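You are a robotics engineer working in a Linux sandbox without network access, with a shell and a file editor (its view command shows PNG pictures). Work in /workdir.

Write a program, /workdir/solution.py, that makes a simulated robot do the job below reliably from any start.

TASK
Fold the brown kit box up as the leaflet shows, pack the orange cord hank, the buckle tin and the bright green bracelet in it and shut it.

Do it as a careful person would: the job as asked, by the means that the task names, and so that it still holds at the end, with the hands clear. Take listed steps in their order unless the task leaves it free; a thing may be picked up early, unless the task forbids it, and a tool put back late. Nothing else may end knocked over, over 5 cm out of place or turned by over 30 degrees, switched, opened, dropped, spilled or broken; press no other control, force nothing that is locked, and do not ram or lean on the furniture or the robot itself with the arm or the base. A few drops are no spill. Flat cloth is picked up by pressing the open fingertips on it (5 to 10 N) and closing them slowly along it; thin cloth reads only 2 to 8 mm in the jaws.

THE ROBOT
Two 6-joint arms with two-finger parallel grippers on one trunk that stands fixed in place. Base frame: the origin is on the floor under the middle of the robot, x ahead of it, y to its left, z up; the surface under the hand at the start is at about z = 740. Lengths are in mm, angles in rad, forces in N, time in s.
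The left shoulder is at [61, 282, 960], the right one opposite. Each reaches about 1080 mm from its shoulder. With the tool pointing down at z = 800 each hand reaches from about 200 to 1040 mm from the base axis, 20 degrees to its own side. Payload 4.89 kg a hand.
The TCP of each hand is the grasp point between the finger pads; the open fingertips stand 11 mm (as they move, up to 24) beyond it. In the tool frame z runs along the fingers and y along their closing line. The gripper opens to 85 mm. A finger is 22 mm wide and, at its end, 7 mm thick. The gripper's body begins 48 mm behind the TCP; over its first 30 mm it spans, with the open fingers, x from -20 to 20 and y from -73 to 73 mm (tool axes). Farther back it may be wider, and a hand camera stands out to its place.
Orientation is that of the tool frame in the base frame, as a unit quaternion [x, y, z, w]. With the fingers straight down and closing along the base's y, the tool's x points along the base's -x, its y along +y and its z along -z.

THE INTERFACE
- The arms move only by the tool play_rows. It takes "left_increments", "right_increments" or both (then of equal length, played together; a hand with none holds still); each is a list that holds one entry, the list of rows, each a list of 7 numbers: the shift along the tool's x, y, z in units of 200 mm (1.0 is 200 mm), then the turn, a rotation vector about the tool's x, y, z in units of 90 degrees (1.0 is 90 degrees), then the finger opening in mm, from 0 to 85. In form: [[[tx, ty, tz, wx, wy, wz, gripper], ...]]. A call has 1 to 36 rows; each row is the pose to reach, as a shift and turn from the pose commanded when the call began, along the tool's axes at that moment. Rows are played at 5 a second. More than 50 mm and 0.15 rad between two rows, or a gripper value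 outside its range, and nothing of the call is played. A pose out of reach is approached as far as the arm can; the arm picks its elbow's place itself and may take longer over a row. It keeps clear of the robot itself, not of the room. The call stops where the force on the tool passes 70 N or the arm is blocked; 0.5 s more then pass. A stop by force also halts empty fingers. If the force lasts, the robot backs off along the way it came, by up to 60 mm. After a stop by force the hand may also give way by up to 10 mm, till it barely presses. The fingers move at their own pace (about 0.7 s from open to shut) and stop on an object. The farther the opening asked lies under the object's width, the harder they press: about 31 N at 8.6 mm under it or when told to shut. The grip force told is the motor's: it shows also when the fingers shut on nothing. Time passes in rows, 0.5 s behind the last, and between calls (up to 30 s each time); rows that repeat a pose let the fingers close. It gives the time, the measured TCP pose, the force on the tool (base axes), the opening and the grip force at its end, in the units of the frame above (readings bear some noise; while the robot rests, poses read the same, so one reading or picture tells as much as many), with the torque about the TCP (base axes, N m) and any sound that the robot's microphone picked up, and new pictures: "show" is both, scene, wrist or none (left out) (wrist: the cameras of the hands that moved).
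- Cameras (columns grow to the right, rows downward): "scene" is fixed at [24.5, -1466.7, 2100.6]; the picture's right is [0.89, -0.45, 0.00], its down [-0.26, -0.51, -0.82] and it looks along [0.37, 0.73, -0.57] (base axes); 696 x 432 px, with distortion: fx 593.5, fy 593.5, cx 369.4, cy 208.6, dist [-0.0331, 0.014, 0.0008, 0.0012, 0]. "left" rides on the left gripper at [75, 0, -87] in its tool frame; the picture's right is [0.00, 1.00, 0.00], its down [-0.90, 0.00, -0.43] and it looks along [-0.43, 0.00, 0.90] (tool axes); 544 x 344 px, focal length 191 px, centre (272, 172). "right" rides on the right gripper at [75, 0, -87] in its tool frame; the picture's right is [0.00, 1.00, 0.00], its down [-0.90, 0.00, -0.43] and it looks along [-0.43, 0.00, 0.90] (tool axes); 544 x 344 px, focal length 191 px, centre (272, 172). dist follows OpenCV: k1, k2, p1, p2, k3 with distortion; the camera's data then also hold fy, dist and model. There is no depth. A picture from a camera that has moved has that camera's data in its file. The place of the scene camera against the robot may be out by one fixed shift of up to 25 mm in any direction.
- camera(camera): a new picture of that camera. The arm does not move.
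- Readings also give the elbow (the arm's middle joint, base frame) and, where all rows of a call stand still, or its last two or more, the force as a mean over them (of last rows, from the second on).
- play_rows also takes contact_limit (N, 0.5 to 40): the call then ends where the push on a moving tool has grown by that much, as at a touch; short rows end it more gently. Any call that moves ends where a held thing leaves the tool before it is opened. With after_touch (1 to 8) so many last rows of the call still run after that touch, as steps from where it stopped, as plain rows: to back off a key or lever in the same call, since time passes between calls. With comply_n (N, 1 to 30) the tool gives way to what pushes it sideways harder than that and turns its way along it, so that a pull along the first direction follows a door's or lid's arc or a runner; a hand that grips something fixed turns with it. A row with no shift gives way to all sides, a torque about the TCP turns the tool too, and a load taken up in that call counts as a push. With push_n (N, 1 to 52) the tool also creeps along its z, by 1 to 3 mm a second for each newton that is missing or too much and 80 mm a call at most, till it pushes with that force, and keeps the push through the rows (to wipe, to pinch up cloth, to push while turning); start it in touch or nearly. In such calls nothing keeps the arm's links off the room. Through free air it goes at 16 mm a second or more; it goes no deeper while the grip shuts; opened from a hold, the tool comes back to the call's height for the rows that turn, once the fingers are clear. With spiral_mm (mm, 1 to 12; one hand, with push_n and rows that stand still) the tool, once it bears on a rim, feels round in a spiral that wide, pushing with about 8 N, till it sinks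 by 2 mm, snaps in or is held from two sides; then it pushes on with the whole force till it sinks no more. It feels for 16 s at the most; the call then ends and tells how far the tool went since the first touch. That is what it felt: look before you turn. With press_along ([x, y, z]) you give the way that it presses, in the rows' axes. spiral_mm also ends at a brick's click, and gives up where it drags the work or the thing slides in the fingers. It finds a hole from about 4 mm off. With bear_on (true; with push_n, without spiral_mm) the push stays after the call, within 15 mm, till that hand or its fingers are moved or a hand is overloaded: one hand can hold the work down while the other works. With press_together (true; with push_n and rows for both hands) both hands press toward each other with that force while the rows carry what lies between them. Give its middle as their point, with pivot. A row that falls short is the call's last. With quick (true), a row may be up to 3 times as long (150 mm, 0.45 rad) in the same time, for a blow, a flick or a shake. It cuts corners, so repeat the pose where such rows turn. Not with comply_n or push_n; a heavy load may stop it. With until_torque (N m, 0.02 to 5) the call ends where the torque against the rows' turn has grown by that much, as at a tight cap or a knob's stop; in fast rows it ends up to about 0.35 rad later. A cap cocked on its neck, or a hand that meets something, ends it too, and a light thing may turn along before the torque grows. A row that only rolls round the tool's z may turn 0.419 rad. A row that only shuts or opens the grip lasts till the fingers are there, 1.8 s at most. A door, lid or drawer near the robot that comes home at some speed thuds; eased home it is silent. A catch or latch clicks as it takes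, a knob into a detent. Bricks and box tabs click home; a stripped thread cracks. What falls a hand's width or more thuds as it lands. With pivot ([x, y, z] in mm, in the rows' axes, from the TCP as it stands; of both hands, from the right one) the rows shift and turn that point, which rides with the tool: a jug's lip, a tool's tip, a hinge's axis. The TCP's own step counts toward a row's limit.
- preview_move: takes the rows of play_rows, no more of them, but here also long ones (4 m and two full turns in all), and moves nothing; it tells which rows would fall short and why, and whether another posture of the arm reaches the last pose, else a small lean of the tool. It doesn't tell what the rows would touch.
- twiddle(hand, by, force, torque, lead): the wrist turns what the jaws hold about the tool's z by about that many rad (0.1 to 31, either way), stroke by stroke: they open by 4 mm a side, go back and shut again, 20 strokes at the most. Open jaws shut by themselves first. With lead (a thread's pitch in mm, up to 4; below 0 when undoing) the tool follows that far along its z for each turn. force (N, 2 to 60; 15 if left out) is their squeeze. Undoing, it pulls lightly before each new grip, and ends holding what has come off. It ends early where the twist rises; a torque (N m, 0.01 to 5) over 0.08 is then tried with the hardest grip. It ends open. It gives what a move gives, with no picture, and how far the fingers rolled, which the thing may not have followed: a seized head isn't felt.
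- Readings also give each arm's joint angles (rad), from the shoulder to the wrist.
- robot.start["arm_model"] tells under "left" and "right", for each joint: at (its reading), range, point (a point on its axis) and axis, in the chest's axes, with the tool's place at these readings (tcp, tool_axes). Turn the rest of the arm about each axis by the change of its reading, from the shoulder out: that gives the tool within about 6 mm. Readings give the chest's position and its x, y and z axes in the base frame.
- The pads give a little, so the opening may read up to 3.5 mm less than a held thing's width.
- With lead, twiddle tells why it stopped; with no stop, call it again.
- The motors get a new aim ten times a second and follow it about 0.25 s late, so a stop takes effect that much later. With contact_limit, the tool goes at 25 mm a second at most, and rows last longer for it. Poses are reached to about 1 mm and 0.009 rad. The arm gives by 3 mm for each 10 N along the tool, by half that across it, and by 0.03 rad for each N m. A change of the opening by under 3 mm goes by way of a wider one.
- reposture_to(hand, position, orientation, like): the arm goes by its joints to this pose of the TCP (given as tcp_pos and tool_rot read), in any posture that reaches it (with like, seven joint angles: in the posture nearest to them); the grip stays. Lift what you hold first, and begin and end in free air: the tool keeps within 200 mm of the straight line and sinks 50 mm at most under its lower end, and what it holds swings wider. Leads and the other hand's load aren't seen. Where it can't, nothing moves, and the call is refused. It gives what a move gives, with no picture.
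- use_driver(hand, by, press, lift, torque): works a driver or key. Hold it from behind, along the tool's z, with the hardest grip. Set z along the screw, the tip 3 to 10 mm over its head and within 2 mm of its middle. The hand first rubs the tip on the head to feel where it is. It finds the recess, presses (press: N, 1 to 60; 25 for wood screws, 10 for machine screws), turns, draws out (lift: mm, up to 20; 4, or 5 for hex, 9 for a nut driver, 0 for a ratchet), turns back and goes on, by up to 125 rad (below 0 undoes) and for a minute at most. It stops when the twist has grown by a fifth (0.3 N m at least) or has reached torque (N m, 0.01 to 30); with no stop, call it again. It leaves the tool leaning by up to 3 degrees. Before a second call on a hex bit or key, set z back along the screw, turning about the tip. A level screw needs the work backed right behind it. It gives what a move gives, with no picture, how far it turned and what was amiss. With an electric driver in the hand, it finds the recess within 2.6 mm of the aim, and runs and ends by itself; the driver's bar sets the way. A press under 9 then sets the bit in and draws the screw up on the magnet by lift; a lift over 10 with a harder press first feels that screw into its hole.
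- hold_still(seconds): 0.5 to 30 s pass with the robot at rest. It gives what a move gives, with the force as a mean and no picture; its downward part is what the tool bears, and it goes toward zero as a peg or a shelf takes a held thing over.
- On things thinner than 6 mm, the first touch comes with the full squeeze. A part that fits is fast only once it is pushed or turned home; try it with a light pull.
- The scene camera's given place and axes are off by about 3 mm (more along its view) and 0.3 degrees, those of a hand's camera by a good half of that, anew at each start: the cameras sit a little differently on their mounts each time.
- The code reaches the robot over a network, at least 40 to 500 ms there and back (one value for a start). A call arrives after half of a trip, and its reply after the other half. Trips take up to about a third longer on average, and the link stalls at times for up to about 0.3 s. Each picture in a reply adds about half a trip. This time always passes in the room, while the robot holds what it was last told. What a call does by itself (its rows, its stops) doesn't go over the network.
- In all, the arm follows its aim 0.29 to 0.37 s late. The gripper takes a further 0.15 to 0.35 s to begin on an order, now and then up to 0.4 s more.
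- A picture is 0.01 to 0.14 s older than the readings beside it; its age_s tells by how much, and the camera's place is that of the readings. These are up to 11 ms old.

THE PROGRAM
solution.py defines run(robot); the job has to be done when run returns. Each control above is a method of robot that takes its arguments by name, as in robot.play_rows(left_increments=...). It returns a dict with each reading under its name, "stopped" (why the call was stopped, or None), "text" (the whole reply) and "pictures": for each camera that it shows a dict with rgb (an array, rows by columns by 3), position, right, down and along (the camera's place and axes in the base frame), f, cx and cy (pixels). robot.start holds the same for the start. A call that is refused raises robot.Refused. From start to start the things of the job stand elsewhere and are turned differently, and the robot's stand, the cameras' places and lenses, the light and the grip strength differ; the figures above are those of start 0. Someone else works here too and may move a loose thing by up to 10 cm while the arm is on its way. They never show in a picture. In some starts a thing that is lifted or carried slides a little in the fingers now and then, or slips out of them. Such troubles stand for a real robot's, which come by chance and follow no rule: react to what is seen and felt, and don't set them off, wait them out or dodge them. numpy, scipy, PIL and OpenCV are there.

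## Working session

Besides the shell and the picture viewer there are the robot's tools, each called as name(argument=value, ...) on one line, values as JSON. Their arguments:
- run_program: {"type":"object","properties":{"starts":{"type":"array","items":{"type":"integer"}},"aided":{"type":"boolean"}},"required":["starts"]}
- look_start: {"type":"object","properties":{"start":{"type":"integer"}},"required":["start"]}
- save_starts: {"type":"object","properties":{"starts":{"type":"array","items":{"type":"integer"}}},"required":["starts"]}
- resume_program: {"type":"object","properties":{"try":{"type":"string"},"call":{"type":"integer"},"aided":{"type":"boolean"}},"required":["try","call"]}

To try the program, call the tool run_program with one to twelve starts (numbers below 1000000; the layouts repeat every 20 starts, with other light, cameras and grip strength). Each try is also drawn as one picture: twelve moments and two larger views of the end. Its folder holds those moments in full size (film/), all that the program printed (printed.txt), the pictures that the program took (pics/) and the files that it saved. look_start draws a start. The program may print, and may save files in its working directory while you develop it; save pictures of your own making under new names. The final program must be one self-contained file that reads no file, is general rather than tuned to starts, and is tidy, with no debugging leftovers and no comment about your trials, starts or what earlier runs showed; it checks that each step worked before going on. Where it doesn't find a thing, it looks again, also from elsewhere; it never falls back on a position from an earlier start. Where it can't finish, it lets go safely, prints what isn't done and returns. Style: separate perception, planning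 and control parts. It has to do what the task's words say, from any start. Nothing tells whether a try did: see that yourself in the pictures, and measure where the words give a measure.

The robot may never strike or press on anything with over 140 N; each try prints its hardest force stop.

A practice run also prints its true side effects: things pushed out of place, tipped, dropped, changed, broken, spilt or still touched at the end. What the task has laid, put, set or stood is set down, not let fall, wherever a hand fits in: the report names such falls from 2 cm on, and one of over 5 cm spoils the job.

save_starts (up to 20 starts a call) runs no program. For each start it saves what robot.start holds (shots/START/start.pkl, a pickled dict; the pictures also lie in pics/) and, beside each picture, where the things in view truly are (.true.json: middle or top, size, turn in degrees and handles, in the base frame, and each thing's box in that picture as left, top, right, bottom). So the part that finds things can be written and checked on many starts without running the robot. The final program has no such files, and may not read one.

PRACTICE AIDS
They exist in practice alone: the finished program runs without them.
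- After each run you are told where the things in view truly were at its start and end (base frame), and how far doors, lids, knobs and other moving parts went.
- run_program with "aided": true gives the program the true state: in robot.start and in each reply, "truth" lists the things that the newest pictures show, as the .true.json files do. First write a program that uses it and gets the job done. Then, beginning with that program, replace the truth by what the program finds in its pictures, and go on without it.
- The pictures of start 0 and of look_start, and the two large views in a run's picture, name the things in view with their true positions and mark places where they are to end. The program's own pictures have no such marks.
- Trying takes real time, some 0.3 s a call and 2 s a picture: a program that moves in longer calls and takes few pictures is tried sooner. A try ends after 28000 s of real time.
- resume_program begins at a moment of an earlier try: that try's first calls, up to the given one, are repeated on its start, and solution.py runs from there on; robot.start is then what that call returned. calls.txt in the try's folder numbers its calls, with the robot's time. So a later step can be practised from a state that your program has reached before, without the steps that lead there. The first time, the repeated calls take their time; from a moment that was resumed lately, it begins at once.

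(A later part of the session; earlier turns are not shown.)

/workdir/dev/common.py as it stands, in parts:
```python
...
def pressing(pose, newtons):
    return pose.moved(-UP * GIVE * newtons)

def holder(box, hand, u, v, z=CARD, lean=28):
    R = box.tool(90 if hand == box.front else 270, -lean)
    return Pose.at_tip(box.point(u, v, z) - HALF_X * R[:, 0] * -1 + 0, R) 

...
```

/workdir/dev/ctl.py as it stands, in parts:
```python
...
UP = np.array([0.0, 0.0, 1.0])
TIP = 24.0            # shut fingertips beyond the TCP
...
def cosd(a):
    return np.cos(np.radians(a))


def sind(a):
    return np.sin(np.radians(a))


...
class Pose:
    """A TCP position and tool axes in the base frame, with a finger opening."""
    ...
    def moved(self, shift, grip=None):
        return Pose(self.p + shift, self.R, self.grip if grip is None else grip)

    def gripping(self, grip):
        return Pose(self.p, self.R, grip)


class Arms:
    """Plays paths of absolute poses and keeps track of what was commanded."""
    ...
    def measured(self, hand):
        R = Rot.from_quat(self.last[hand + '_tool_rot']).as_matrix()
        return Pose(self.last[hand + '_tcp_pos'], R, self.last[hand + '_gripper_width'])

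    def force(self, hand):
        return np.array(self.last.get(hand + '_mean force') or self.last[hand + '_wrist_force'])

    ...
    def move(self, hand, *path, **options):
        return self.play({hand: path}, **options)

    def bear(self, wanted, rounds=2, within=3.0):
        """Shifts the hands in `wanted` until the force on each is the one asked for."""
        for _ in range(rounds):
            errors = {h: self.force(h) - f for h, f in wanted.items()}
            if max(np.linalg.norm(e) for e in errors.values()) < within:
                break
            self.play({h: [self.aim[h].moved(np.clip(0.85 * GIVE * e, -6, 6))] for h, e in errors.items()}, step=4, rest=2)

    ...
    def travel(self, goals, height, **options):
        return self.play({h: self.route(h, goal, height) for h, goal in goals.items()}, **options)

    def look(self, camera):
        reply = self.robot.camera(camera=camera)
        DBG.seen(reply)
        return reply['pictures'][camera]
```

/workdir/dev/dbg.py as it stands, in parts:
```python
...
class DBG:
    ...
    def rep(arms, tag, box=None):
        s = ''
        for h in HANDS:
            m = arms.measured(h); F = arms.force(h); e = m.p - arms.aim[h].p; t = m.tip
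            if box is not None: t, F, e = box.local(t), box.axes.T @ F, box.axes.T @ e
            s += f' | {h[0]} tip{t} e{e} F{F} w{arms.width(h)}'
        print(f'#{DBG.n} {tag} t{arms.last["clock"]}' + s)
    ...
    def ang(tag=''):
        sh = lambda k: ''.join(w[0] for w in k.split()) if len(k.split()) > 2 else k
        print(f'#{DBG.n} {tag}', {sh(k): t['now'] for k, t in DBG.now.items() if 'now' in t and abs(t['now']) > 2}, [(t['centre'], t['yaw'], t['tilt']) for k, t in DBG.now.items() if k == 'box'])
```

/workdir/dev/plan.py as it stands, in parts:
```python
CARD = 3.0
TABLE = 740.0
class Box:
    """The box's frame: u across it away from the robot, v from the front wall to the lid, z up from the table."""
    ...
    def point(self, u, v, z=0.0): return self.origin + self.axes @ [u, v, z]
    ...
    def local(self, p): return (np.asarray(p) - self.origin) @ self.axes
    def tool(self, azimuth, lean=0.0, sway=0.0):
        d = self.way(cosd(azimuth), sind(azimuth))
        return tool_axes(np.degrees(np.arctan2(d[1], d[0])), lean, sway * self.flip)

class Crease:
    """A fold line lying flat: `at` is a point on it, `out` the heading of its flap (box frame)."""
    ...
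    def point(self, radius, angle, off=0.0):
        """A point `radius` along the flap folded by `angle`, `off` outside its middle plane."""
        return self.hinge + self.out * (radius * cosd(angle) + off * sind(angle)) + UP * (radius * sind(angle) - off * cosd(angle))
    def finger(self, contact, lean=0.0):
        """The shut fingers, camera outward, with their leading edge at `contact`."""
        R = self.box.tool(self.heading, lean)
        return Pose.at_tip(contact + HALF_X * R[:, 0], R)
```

View /workdir/tmp/a.png

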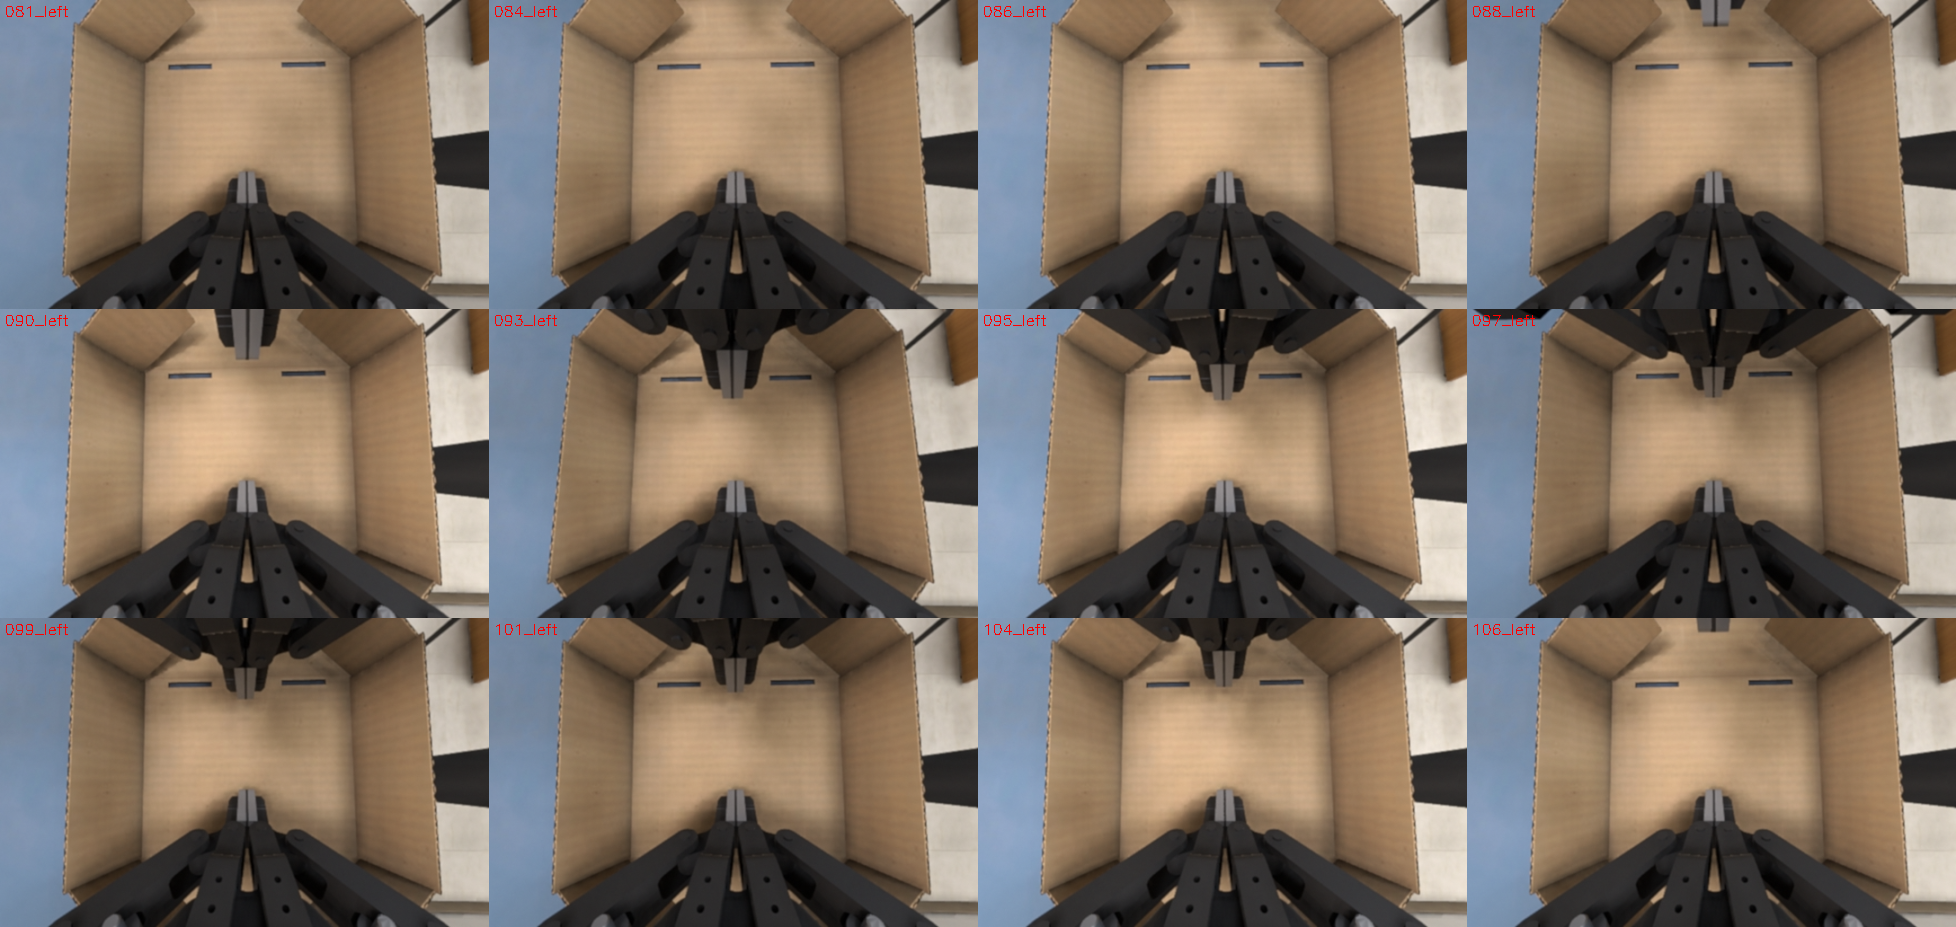

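```bash
cd /workdir; ls; ls dev; cat dev/ctl.py dev/dbg.py dev/plan.py
```

```text
__pycache__
dev
pics
runs
shots
solution.py
start0
tmp
common.py
ctl.py
dbg.py
e1.py
e2.py
e3.py
e4.py
e5.py
e6.py
e7.py
kin.py
lib0.py
mk.sh
mont.py
out.sh
plan.py
tmpl.py
import numpy as np
from scipy.spatial.transform import Rotation as Rot

HANDS = ('left', 'right')
UP = np.array([0.0, 0.0, 1.0])
TIP = 24.0            # shut fingertips beyond the TCP
HALF_X = 11.0         # half the width of a finger
HALF_Y = 7.0          # half the thickness of the shut fingertips
GIVE = 0.45           # how far the arm yields, mm per N


class Setback(Exception):
    """A step that did not work and could not be put right."""


def unit(v):
    v = np.asarray(v, float)
    return v / np.linalg.norm(v)


def cosd(a):
    return np.cos(np.radians(a))


def sind(a):
    return np.sin(np.radians(a))


def wrap(a):
    return (a + 180.0) % 360.0 - 180.0


def tool_axes(azimuth, lean=0.0, sway=0.0):
    """Tool pointing down, camera toward `azimuth`; its top leans toward the camera
    by `lean` and to the camera's left by `sway` (degrees)."""
    ahead = np.array([cosd(azimuth), sind(azimuth), 0.0])
    left = np.cross(UP, ahead)
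    base = np.column_stack([ahead, -left, -UP])
    return Rot.from_rotvec(np.radians(lean * left - sway * ahead)).as_matrix() @ base


class Pose:
    """A TCP position and tool axes in the base frame, with a finger opening."""

    def __init__(self, p, R, grip=0.0):
        self.p, self.R, self.grip = np.array(p, float), R, float(grip)

    @staticmethod
    def at_tip(tip, R, grip=0.0):
        return Pose(np.asarray(tip) - TIP * R[:, 2], R, grip)

    @property
    def tip(self):
        return self.p + TIP * self.R[:, 2]

    def moved(self, shift, grip=None):
        return Pose(self.p + shift, self.R, self.grip if grip is None else grip)

    def gripping(self, grip):
        return Pose(self.p, self.R, grip)


class Arms:
    """Plays paths of absolute poses and keeps track of what was commanded."""

    def __init__(self, robot):
        self.robot = robot
        self.last = robot.start
        self.aim = {h: self.measured(h) for h in HANDS}
        for pose in self.aim.values():
            pose.grip = 0.0 if pose.grip < 3 else min(pose.grip, 85.0)

    def measured(self, hand):
        R = Rot.from_quat(self.last[hand + '_tool_rot']).as_matrix()
        return Pose(self.last[hand + '_tcp_pos'], R, self.last[hand + '_gripper_width'])

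    def force(self, hand):
        return np.array(self.last.get(hand + '_mean force') or self.last[hand + '_wrist_force'])

    def width(self, hand):
        return self.last[hand + '_gripper_width']

    def _rows(self, hand, path, step, turn):
        rows, a = [], self.aim[hand]
        for b in path:
            spin = Rot.from_matrix(a.R.T @ b.R).as_rotvec()
            n = max(1, int(np.ceil(max(np.linalg.norm(b.p - a.p) / step, np.linalg.norm(spin) / turn) - 1e-6)))
            rows += [Pose(a.p + (b.p - a.p) * i / n, a.R @ Rot.from_rotvec(spin * i / n).as_matrix(), b.grip)
                     for i in range(1, n + 1)]
            a = b
        return rows

    def play(self, paths, step=40.0, turn=0.14, rest=0, **options):
        """Moves each hand in `paths` through its poses; returns why it stopped, or None."""
        rows = {h: self._rows(h, path, step, turn) for h, path in paths.items()}
        count = max(map(len, rows.values())) + rest
        rows = {h: r + [r[-1]] * (count - len(r)) for h, r in rows.items()}
        for first in range(0, count, 36):
            chunk = {h: r[first:first + 36] for h, r in rows.items()}
            increments = {}
            for h, poses in chunk.items():
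                a = self.aim[h]
                increments[h + '_increments'] = [[
                    [*(a.R.T @ (b.p - a.p) / 200).tolist(),
                     *(Rot.from_matrix(a.R.T @ b.R).as_rotvec() / (np.pi / 2)).tolist(), b.grip] for b in poses]]
            self.last = self.robot.play_rows(**increments, **options)
            stopped = self.last['stopped']
            DBG.after(self, chunk)
            for h, poses in chunk.items():
                self.aim[h] = self.measured(h).gripping(poses[-1].grip) if stopped else poses[-1]
            if stopped:
                return stopped
        return None

    def move(self, hand, *path, **options):
        return self.play({hand: path}, **options)

    def bear(self, wanted, rounds=2, within=3.0):
        """Shifts the hands in `wanted` until the force on each is the one asked for."""
        for _ in range(rounds):
            errors = {h: self.force(h) - f for h, f in wanted.items()}
            if max(np.linalg.norm(e) for e in errors.values()) < within:
                break
            self.play({h: [self.aim[h].moved(np.clip(0.85 * GIVE * e, -6, 6))] for h, e in errors.items()}, step=4, rest=2)

    def roll_of(self, hand, pose):
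        """The camera's heading, counted from the way back along the arm (the wrist's mid range)."""
        side = 1 if hand == 'left' else -1
        reach = pose.p[:2] - 150 * pose.R[:2, 2] - [60, 420 * side]
        back = np.degrees(np.arctan2(reach[1], reach[0]) + side * np.arcsin(min(1, 130 / np.linalg.norm(reach)))) + 180
        upright = Rot.align_vectors([-UP], [pose.R[:, 2]])[0].apply(pose.R[:, 0])
        return back, wrap(np.degrees(np.arctan2(upright[1], upright[0])) - back)

    def route(self, hand, goal, height):
        """Up to `height` (of the fingertips), across while turning the way the wrist allows, and down."""
        a = self.aim[hand]
        a = a.moved(UP * max(0.0, height - a.tip[2]))
        b = goal.moved(UP * max(0.0, height - goal.tip[2]))
        path = [a]
        (back_a, roll_a), (back_b, roll_b) = self.roll_of(hand, a), self.roll_of(hand, b)
        if abs(roll_a - roll_b) > 150:
            heading = back_a + wrap(back_b - back_a) / 2 + (roll_a + roll_b) / 2
            path.append(Pose.at_tip((a.tip + b.tip) / 2, tool_axes(heading), goal.grip))
        return path + [b, goal]

    def travel(self, goals, height, **options):
        return self.play({h: self.route(h, goal, height) for h, goal in goals.items()}, **options)

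    def look(self, camera):
        reply = self.robot.camera(camera=camera)
        DBG.seen(reply)
        return reply['pictures'][camera]
np.set_printoptions(precision=1, suppress=True, linewidth=200)
class DBG:
    T = {}; n = 0; now = {}
    @staticmethod
    def after(arms, chunk):
        o = arms.last; DBG.n += 1
        head = ' '.join(l for l in o['text'].split('clock:')[0].strip().split('\n') if 'joints allow' not in l)
        tail = [l for l in o['text'].split('\n') if 'sound' in l or 'heard' in l]
        if head or tail: print('   >>', DBG.n, head[:300], tail)
        DBG.seen(o, 0)
    @staticmethod
    def seen(o, k=1):
        DBG.n += k
        if o.get('truth'):
            DBG.now = {t['name'].replace('brown kit box ', '').replace('brown kit box', 'box'): t for t in o['truth']}
            DBG.T.update(DBG.now)
    @staticmethod
    def rep(arms, tag, box=None):
        s = ''
        for h in HANDS:
            m = arms.measured(h); F = arms.force(h); e = m.p - arms.aim[h].p; t = m.tip
            if box is not None: t, F, e = box.local(t), box.axes.T @ F, box.axes.T @ e
            s += f' | {h[0]} tip{t} e{e} F{F} w{arms.width(h)}'
        print(f'#{DBG.n} {tag} t{arms.last["clock"]}' + s)
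    @staticmethod
    def ang(tag=''):
        sh = lambda k: ''.join(w[0] for w in k.split()) if len(k.split()) > 2 else k
        print(f'#{DBG.n} {tag}', {sh(k): t['now'] for k, t in DBG.now.items() if 'now' in t and abs(t['now']) > 2}, [(t['centre'], t['yaw'], t['tilt']) for k, t in DBG.now.items() if k == 'box'])
CARD = 3.0
TABLE = 740.0
class Box:
    """The box's frame: u across it away from the robot, v from the front wall to the lid, z up from the table."""
    def __init__(self, centre, heading, table):
        self.origin = np.array([centre[0], centre[1], table], float)
        self.heading = heading                      # of v, degrees
        self.flip = 1 if sind(heading) > 0 else -1
        v = np.array([cosd(heading), sind(heading), 0.0])
        self.axes = np.column_stack([self.flip * np.cross(v, UP), v, UP])
        self.front, self.back = ('right', 'left') if self.flip > 0 else ('left', 'right')
    def point(self, u, v, z=0.0): return self.origin + self.axes @ [u, v, z]
    def way(self, u, v, z=0.0): return self.axes @ [u, v, z]
    def local(self, p): return (np.asarray(p) - self.origin) @ self.axes
    def tool(self, azimuth, lean=0.0, sway=0.0):
        d = self.way(cosd(azimuth), sind(azimuth))
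        return tool_axes(np.degrees(np.arctan2(d[1], d[0])), lean, sway * self.flip)

class Crease:
    """A fold line lying flat: `at` is a point on it, `out` the heading of its flap (box frame)."""
    def __init__(self, box, at, out, length):
        self.box, self.length, self.heading = box, length, out
        self.hinge = box.point(*at, CARD / 2)
        self.out = box.way(cosd(out), sind(out))
    def point(self, radius, angle, off=0.0):
        """A point `radius` along the flap folded by `angle`, `off` outside its middle plane."""
        return self.hinge + self.out * (radius * cosd(angle) + off * sind(angle)) + UP * (radius * sind(angle) - off * cosd(angle))
    def finger(self, contact, lean=0.0):
        """The shut fingers, camera outward, with their leading edge at `contact`."""
        R = self.box.tool(self.heading, lean)
        return Pose.at_tip(contact + HALF_X * R[:, 0], R)
```

```bash
cd /workdir; cat dev/common.py dev/e6.py dev/e7.py dev/mk.sh dev/out.sh; ls -la tries 2>/dev/null | head -30
```

```text
def truebox(arms, cam):
    arms.look(cam); b = DBG.T['box']; 
    yaw = b['yaw']
    if 'lid' in DBG.now and 'front wall' in DBG.now and abs(DBG.now['lid']['now'])<2 and abs(DBG.now['front wall']['now'])<2:
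        d = np.array(DBG.now['lid']['centre']) - DBG.now['front wall']['centre']; yaw = np.degrees(np.arctan2(d[1], d[0])) - 90
    return Box(b['centre'], yaw + 90, TABLE)

def pressing(pose, newtons):
    return pose.moved(-UP * GIVE * newtons)

def holder(box, hand, u, v, z=CARD, lean=28):
    R = box.tool(90 if hand == box.front else 270, -lean)
    return Pose.at_tip(box.point(u, v, z) - HALF_X * R[:, 0] * -1 + 0, R) 

def hold(arms, box, hand, u, v, newtons=40):
    p = holder(box, hand, u, v)
    arms.travel({hand: p.moved(UP * 15)}, TABLE + 110)
    arms.move(hand, p.moved(UP * 3), pressing(p, newtons), step=4, rest=2)
    arms.bear({hand: UP * newtons})
    DBG.rep(arms, 'hold', box)

def park(box, hand):
    s = 1 if hand == 'left' else -1
    return Pose([620, 330 * s, 980], tool_axes(180))

def drag(arms, box, target):
    def spots(b): return {b.front: holder(b, b.front, 0, -100, lean=15), b.back: holder(b, b.back, 0, 230, lean=15)}
    s = spots(box)
    arms.travel({h: p.moved(UP * 15) for h, p in s.items()}, TABLE + 110)
    arms.play({h: [p.moved(UP * 3), pressing(p, 20)] for h, p in s.items()}, step=4, rest=2); DBG.rep(arms, 'press', box)
    n = 16
    steps = [spots(Box(box.origin + (target.origin - box.origin) * i / n, box.heading + wrap(target.heading - box.heading) * i / n, TABLE)) for i in range(1, n + 1)]
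    arms.play({h: [pressing(q[h], 20) for q in steps] for h in s}, rest=2); DBG.rep(arms, 'dragged', target)
    arms.play({h: [steps[-1][h].moved(UP * 10), steps[-1][h].moved(UP * 150)] for h in s}, step=20)

def lift(arms, hand, c, to=58, push=15.0, below=0.7):
    edge = c.point(c.length, 0, CARD / 2 + below)
    arms.travel({hand: c.finger(edge + c.out * 9 + UP * 12)}, TABLE + 110)
    arms.move(hand, c.finger(edge + c.out * 7), c.finger(edge + c.out * 4), step=4)
    DBG.rep(arms, 'table', c.box)
    bite = push * 0.4
    for _ in range(3):
        arms.move(hand, c.finger(edge - c.out * bite), step=3, rest=3)
        f = arms.force(hand) @ c.out; DBG.rep(arms, 'bite %.1f' % bite, c.box)
        if abs(f - push) < 2.5: break
        bite += np.clip((push - f) * 0.4, -3, 3)
    arms.move(hand, *[c.finger(c.point(c.length - bite, a, CARD / 2) - UP * below) for a in np.linspace(0, to, 11)[1:]], show='wrist')
    DBG.rep(arms, 'lifted', c.box); DBG.ang()
    arms.move(hand, c.finger(c.point(c.length + 12, to, 0)), c.finger(c.point(c.length + 12, 25, 0)), step=10, show='wrist'); DBG.ang('free')

def overfold(arms, hand, c, start, to, height):
    low = c.point(c.length, start, CARD / 2)
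    drop = c.length * sind(72) + CARD / 2 - height
    path = [c.finger(c.point(c.length + 8, 0, -3))]
    for a in np.linspace(start, 72, 5):
        p = c.point(c.length, a, CARD / 2) - UP * drop; p[2] = max(p[2], c.box.origin[2] + 4)
        path.append(c.finger(p))
    for a in np.linspace(90, to, 5):
        r = (height - CARD / 2 + CARD / 2 * cosd(a)) / sind(a)
        path.append(c.finger(c.point(min(r, c.length - 9), a, CARD / 2)))
    arms.move(hand, *path, step=8, rest=2, show='wrist'); DBG.rep(arms, 'over', c.box); DBG.ang()
    arms.move(hand, path[-1].moved(c.out * 20 + UP * 12), c.finger(c.point(25, 0, -height - 12)), c.finger(c.point(25, 0, -90)), step=15, show='wrist'); DBG.ang('free')

def ear(arms, hand, box, su, sv, to=128, side=84):
    R = box.tool(90 * sv)
    z = 24; lean_out = (z + 8) / np.tan(np.radians(side))
    hinge = box.point(su * (86.5 + lean_out), sv * 73.3, z)
    def at(a, r=38):
        d = box.way(-su * sind(a), sv * cosd(a)); n = box.way(su * cosd(a), sv * sind(a))
        off = CARD / 2 + HALF_X * abs(n @ R[:, 0]) + 9 * abs(n @ R[:, 1])
        return Pose.at_tip(hinge + d * r + n * off, R)
    arms.travel({hand: at(-22)}, TABLE + 75)
    arms.move(hand, *[at(a) for a in np.linspace(-10, to, 12)], rest=2, show='wrist'); DBG.rep(arms, 'ear', box); DBG.ang()
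    arms.move(hand, *[at(a) for a in np.linspace(to, 45, 5)], at(45).moved(UP * 60), show='wrist'); DBG.ang('free')

def run(robot):
    arms = Arms(robot); DBG.seen(robot.start, 0)
    b = DBG.T['box']; box = Box(b['centre'], b['yaw'] + 90, TABLE)
    for _ in range(3):
        drag(arms, box, Box([678, 0], 90 * box.flip, TABLE))
        box = truebox(arms, box.front); print(box.origin, box.heading)
        if abs(box.origin[0]-678)<8 and abs(wrap(box.heading-90*box.flip))<3: break
    F, L = box.front, box.back
    arms.travel({L: park(box, L)}, TABLE + 110)
    hold(arms, box, F, 0, -20)
    for su in (-1, 1):
        c = Crease(box, (su * 86.5, 30), 90 - 90 * su, 47)
        lift(arms, L, c, below=3 if su<0 else 0.7)
        overfold(arms, L, c, 28, 142, 24)
    for su in (1, -1): ear(arms, L, box, su, 1)
    arms.travel({F: park(box, F)}, TABLE + 110)
    hold(arms, box, L, 0, 15, 25)
    for su in (1, -1): ear(arms, F, box, su, -1)
    arms.look(L); DBG.ang()
def resync(arms, hand):
    m=arms.measured(hand); F=arms.force(hand)
    if np.linalg.norm(F)>5:
        arms.move(hand, m.moved(UP*30).gripping(0), step=10); arms.aim[hand]=arms.measured(hand).gripping(0)
def run(robot):
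    arms = Arms(robot); box = Box([679.3,-0.7], 90.2, TABLE); F,L=box.front,box.back
    resync(arms,L)
    hold(arms, box, L, 0, 35, 30)
    c = Crease(box, (0, -76.5), 270, 98.5)
    lift(arms, F, c, to=42, push=9)
    def see(tag):
        DBG.rep(arms,tag,box); arms.look(L); DBG.ang()
    lean=30
    path=[c.finger(c.point(c.length+5,10,0),lean), c.finger(c.point(80,12,1.5),lean)]
    path+=[c.finger(c.point(80,a,1.5),lean) for a in np.linspace(20,90,8)]
    arms.move(F,*path[:6],step=12,show='wrist'); see('half')
    arms.move(F,*path[6:],step=12,show='wrist'); see('up')
    def roll(phi,r=32):
        p=box.point(0,-73.1+r*sind(phi)-1.5*cosd(phi),48.5+r*cosd(phi)+1.5*sind(phi)+ (3.4 if phi<90 else 3.4*max(0,1-(phi-90)/60)))
        ln=float(np.interp(phi,[0,45,90],[30,30,0])); R=box.tool(270,ln)
        side=np.interp(phi,[80,100],[1,-1])
        return Pose.at_tip(p+side*HALF_X*R[:,0],R)
    for a0,a1 in ((0,30),(30,60),(60,80)):
        arms.move(F,*[roll(p) for p in np.linspace(a0,a1,4)],step=8); see('roll %d'%a1)
    for a0,a1 in ((80,110),(110,135),(135,155),(155,170),(170,180)):
        arms.move(F,*[roll(p,28) for p in np.linspace(a0,a1,4)],step=8,show='wrist'); see('roll %d'%a1)
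    arms.move(F,arms.aim[F].moved(box.way(0,-4,0)),step=2,show='wrist'); see('more')
    arms.move(F,arms.aim[F].moved(box.way(0,12,0)),arms.aim[F].moved(box.way(0,12,60)),step=8,show='wrist'); see('off')
#!/bin/bash
cd /workdir/dev; cat "$@" > ../solution.py; python3 -m py_compile ../solution.py; date
#!/bin/bash
cd /workdir; date; d=$(ls -d runs/* | tail -1); echo $d; cat $d/printed.txt
```

```bash
cd /workdir; ls runs runs/009* runs/009*/pics runs/009*/film tmp; cat runs/009*/printed.txt | cut -c1-400
```

```text
runs:
002_start0
003_start9
004_start0
005_start9
006_start4
007_start4
008_start4
009_start4

runs/009_start4:
calls.txt
film
film.png
pics
printed.txt
solution.py

runs/009_start4/film:
00_0s.png
01_13s.png
02_34s.png
03_48s.png
04_65s.png
05_79s.png
06_99s.png
07_113s.png
08_131s.png
09_146s.png
10_173s.png
11_186s.png

runs/009_start4/pics:
066_left.json
066_left.png
077_right.json
077_right.png
079_right.json
079_right.png
080_right.json
080_right.png
081_left.json
081_left.png
082_right.json
082_right.png
084_left.json
084_left.png
086_left.json
086_left.png
088_left.json
088_left.png
090_left.json
090_left.png
091_right.json
091_right.png
093_left.json
093_left.png
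094_right.json
094_right.png
095_left.json
095_left.png
096_right.json
096_right.png
097_left.json
097_left.png
098_right.json
098_right.png
099_left.json
099_left.png
100_right.json
100_right.png
101_left.json
101_left.png
102_right.json
102_right.png
104_left.json
104_left.png
105_right.json
105_right.png
106_left.json
106_left.png

tmp:
a.png
all0.png
all12.png
all16.png
all4.png
all8.png
geo.py
l0.png
s0.png
#5 hold t146.4 | l tip[ 0.2 25.9  7.4] e[ 3.1 -0.3 15.1] F[ 0.3 -1.9 29.2] w0.0 | r tip[ -73.4 -110.3   84. ] e[-0.  -0.2 -0.1] F[-0.1 -0.1  0.2] w0.0
#7 table t150.4 | l tip[ 0.2 25.9  7.4] e[ 3.1 -0.3 15.1] F[ 0.7 -2.6 28.8] w0.0 | r tip[  -0.7 -190.8    0.1] e[-0.7 -0.7  0.8] F[-0.8 -0.3 -0.8] w0.0
#8 bite 3.6 t152.5 | l tip[ 0.1 26.1  7.4] e[ 3.1 -0.2 15.1] F[ 0.6 -1.3 29.1] w0.0 | r tip[  -0.1 -186.3    0.1] e[-0.  -3.6  0.8] F[-0.6 -8.   0.6] w0.0
#9 lifted t155.3 | l tip[ 0.1 26.3  7.4] e[ 3.1  0.  15.1] F[ 0.3 -0.9 29.3] w0.0 | r tip[  -0.5 -161.    64.5] e[-0.5 -1.8  1.3] F[-1.6 -4.9  1.4] w0.0
#9  {'inner wall': 10.7, 'wall top': 12.1, 'rbe': 64.7, 'lbe': 65.6, 'front wall': 30.4, 'right side': 68.8, 'left side': 68.8, 'lfe': 65.2, 'rfe': 64.6} [([679.0, 0.0, 741.0], 1.0, 0)]
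#10 free {'rbe': 64.7, 'lbe': 65.6, 'right side': 68.8, 'left side': 68.7, 'front wall': 8.0, 'lfe': 65.2, 'rfe': 64.6} [([679.0, 0.0, 741.0], 1.0, 0)]
#11 half t161.0 | l tip[ 0.3 26.3  7.6] e[ 3.3  0.  15.3] F[ 0.2 -0.9 29.5] w0.0 | r tip[  -0.2 -138.6   56.2] e[-0.2  0.2 -0. ] F[-0.2  0.7 -0.5] w0.0
#12  {'rbe': 64.7, 'lbe': 65.6, 'front wall': 7.4, 'right side': 68.8, 'left side': 68.7, 'lfe': 65.2, 'rfe': 64.6} [([679.0, 0.0, 741.0], 1.0, 0)]
#13 up t163.9 | l tip[ 0.3 26.3  7.6] e[ 3.3  0.  15.3] F[-0.2 -0.7 29.5] w0.0 | r tip[ -0.5 -88.5  76.7] e[-0.6 -0.8  0.8] F[-0.5 -0.6 -0.6] w0.0
#14  {'rbe': 64.7, 'lbe': 65.6, 'front wall': 7.4, 'lfe': 65.2, 'rfe': 64.6, 'right side': 68.8, 'left side': 68.7} [([679.0, 0.0, 741.0], 1.0, 0)]
#15 roll 30 t165.9 | l tip[ 0.3 26.3  7.6] e[ 3.3  0.  15.3] F[ 0.6 -1.4 28.4] w0.0 | r tip[ -0.2 -68.   75. ] e[-0.3  0.   0.2] F[ 0.   0.6 -0.1] w0.0
#16  {'rbe': 64.7, 'lbe': 65.6, 'front wall': 7.4, 'lfe': 65.2, 'rfe': 64.6, 'right side': 68.8, 'left side': 68.7} [([679.0, 0.0, 741.0], 1.0, 0)]
#17 roll 60 t167.8 | l tip[ 0.3 26.3  7.6] e[ 3.3  0.  15.3] F[ 0.5 -0.9 28.6] w0.0 | r tip[ -1.  -56.7  65.6] e[-0.9 -0.3  0.1] F[-0.3  0.9 -0.2] w0.0
#18  {'rbe': 64.7, 'lbe': 65.6, 'lfe': 65.2, 'front wall': 7.4, 'rfe': 64.6, 'right side': 68.8, 'left side': 68.7} [([679.0, 0.0, 741.0], 1.0, 0)]
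#19 roll 80 t170.6 | l tip[ 0.4 26.2  7.6] e[ 3.3  0.  15.3] F[-0.6  1.1 29.5] w0.0 | r tip[ -0.2 -53.3  57.5] e[-0.3 -0.4 -0.2] F[-0.4  0.   0.2] w0.0
#20  {'rbe': 64.7, 'lbe': 65.6, 'front wall': 7.4, 'lfe': 65.2, 'rfe': 64.6, 'right side': 68.8, 'left side': 68.7} [([679.0, 0.0, 741.0], 1.0, 0)]
#21 roll 110 t173.0 | l tip[ 0.3 26.4  7.7] e[ 3.3  1.3 14.7] F[ 0.   5.8 27.2] w0.0 | r tip[  2.  -37.   48.1] e[ 1.8 -2.8  5.5] F[ -1.5 -13.8  10.7] w0.0
#22  {'rbe': 64.7, 'lbe': 65.6, 'front wall': 7.4, 'rfe': 64.6, 'lfe': 65.2, 'right side': 68.8, 'left side': 68.7} [([679.0, 0.0, 741.0], 1.0, 0)]
#23 roll 135 t175.1 | l tip[ 0.3 26.5  7.5] e[ 3.3  1.  14.8] F[ 0.1  5.5 27.7] w0.0 | r tip[  1.9 -43.   33.3] e[ 1.7 -2.6  2.7] F[ -0.  -10.2   5. ] w0.0
#24  {'front wall': 7.4, 'rfe': 64.6, 'rbe': 64.7, 'lfe': 65.2, 'lbe': 65.6, 'right side': 68.8, 'left side': 68.7} [([679.0, 0.0, 741.0], 1.0, 0)]
#25 roll 155 t177.1 | l tip[ 0.3 26.9  7.4] e[ 3.2  0.8 15. ] F[-0.6  2.1 29.4] w0.0 | r tip[  0.4 -49.1  24. ] e[ 0.3 -0.4  0.2] F[-0.3 -2.5  1.9] w0.0
#26  {'front wall': 7.4, 'rfe': 64.6, 'lfe': 65.2, 'rbe': 64.7, 'lbe': 65.6, 'right side': 68.8, 'left side': 68.7} [([679.0, 0.0, 741.0], 1.0, 0)]
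#27 roll 170 t179.1 | l tip[ 0.2 26.9  7.4] e[ 3.1  0.6 15.1] F[-0.7  0.9 28.2] w0.0 | r tip[  0.7 -56.3  20.8] e[ 0.6 -0.4 -0.4] F[0.3 0.1 0.8] w0.0
#28  {'front wall': 7.4, 'rfe': 64.6, 'lfe': 65.1, 'rbe': 64.7, 'lbe': 65.6, 'right side': 68.8, 'left side': 68.7} [([679.0, 0.0, 741.0], 1.0, 0)]
#29 roll 180 t181.0 | l tip[ 0.2 26.9  7.4] e[ 3.1  0.6 15.1] F[-0.4  0.2 29.6] w0.0 | r tip[  0.5 -61.1  20.9] e[ 0.4 -0.5  0.4] F[-0.5  0.4 -0.4] w0.0
#30  {'front wall': 7.4, 'lfe': 65.1, 'rfe': 64.6, 'rbe': 64.7, 'lbe': 65.6, 'right side': 68.8, 'left side': 68.7} [([679.0, 0.0, 741.0], 1.0, 0)]
#31 more t182.6 | l tip[ 0.2 26.9  7.4] e[ 3.1  0.6 15.1] F[-1.3  1.1 29.2] w0.0 | r tip[  0.8 -65.2  20.7] e[ 0.7 -0.6  0.2] F[-0.4 -1.  -0.6] w0.0
#32  {'front wall': 7.4, 'rfe': 64.6, 'lfe': 65.1, 'rbe': 64.7, 'lbe': 65.6, 'right side': 68.8, 'left side': 68.7} [([679.0, 0.0, 741.0], 1.0, 0)]
#33 off t185.8 | l tip[ 0.2 26.9  7.4] e[ 3.1  0.6 15.1] F[-0.6  0.9 28.9] w0.0 | r tip[ -0.1 -52.6  80. ] e[-0.2  0.1 -0.5] F[-0.6 -0.6 -0.4] w0.0
#34  {'rbe': 64.7, 'lbe': 65.6, 'right side': 68.8, 'left side': 68.7, 'lfe': 65.1, 'rfe': 64.6, 'front wall': 7.4} [([679.0, 0.0, 741.0], 1.0, 0)]
```

View /workdir/start0/pics/000_left.png

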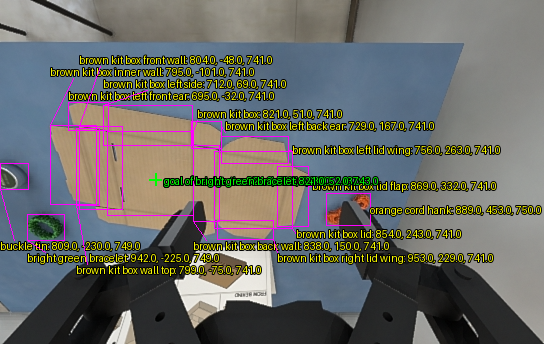

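```bash
cd /workdir; cat > dev/e8.py <<'EOF'
def resync(arms, hand):
    m=arms.measured(hand); F=arms.force(hand)
    if np.linalg.norm(F)>5:
        arms.move(hand, m.moved(UP*30).gripping(0), step=10); arms.aim[hand]=arms.measured(hand).gripping(0)
def reach_of(opening):
    s = sind(-5.4) + opening / 2 / 57.15
    return TIP - 57.15 * (cosd(5.4) - np.sqrt(1 - s * s))
def pinch(box, outer, inner):
    outer, inner = np.array(outer, float), np.array(inner, float)
    d = inner - outer; s = float(np.linalg.norm(d)); lam = np.degrees(np.arctan2(d[1], d[0]))
    R = box.tool(180, 0, lam)
    mid = box.point(0, *(outer + inner) / 2)
    return Pose(mid - reach_of(s) * R[:, 2], R, s)
def inner_point(phi, r):
    h = np.array([-76.5 + 6.8 * sind(phi / 2), 48.5 + 6.8 * cosd(phi / 2)])
    return h + r * np.array([sind(phi), cosd(phi)]) + 1.5 * np.array([-cosd(phi), sind(phi)])
def run(robot):
    arms = Arms(robot); box = Box([679.3,-0.7], 90.2, TABLE); F,L=box.front,box.back
    resync(arms,L)
    p = holder(box, L, 0, 62, lean=35)
    arms.travel({L: p.moved(UP * 15)}, TABLE + 40)
    arms.move(L, p.moved(UP * 3), pressing(p, 30), step=4, rest=2); arms.bear({L: UP * 30})
    def see(tag):
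        DBG.rep(arms,tag,box); arms.look(L); DBG.ang()
    c = Crease(box, (0, -76.5), 270, 98.5)
    edge = c.point(c.length, 0, CARD / 2 + 0.7)
    arms.travel({F: c.finger(edge + c.out * 9 + UP * 12)}, TABLE + 110)
    arms.move(F, c.finger(edge + c.out * 7), c.finger(edge + c.out * 4), step=4)
    bite=3.6
    arms.move(F, c.finger(edge - c.out * bite), step=3, rest=3); DBG.rep(arms,'bite',box)
    path=[c.finger(c.point(c.length - bite, a, CARD / 2) - UP * 0.7) for a in np.linspace(0, 40, 9)[1:]]
    path+=[c.finger(box.point(0,v,z)) for v,z in ((-135,64),(-110,66),(-75,66))]
    arms.move(F,*path,step=12,rest=2); see('lifted')
    arms.move(F,c.finger(box.point(0,-175,66)),step=25); see('free')
    R=box.tool(180,0,50); print(R, box.axes)
    up=inner_point(60,22); lo=np.array([-78,30.]); print(up,lo)
    a=pinch(box,lo+[-100,-14],up+[-100,-14])
    arms.travel({F:a},TABLE+60); see('start')
    arms.move(F,pinch(box,lo+[-50,-14],up+[-50,-14]),step=12); see('a')
    arms.move(F,pinch(box,lo+[-20,-5],up+[-20,-5]),step=8); see('b')
    arms.move(F,pinch(box,lo,up),step=8); see('c')
    for phi,r,z in ((90,24,28),(115,26,26),(140,28,24),(160,28,22),(180,28,20)):
        print(arms.move(F,pinch(box,[-78,z],inner_point(phi,r)),step=4,turn=0.06,rest=2)); see('phi %d'%phi)
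    arms.move(F,arms.aim[F].gripping(0),rest=3); see('squeeze')
    arms.move(F,arms.aim[F].gripping(25),rest=3); see('open')
    arms.move(F,arms.aim[F].moved(UP*80)); see('off')
EOF
dev/mk.sh ctl.py dbg.py plan.py common.py e8.py; python3 - <<'EOF'
import sys; sys.path.insert(0,'/workdir')
import solution as s, numpy as np
for hd in (90,-90):
    box=s.Box([679,0],hd,740)
    p=s.pinch(box,[-78,30],s.inner_point(60,22)); print(box.axes.T@p.R, box.local(p.p), p.grip)
EOF
```

```text
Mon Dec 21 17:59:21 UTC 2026
[[-1.   0.   0. ]
 [ 0.   0.5  0.8]
 [-0.   0.8 -0.5]] [  0.  -84.9  60. ] 43.40931788181286
[[-1.  -0.   0. ]
 [ 0.  -0.5  0.8]
 [-0.  -0.8 -0.5]] [  0.  -84.9  60. ] 43.40931788181286
```

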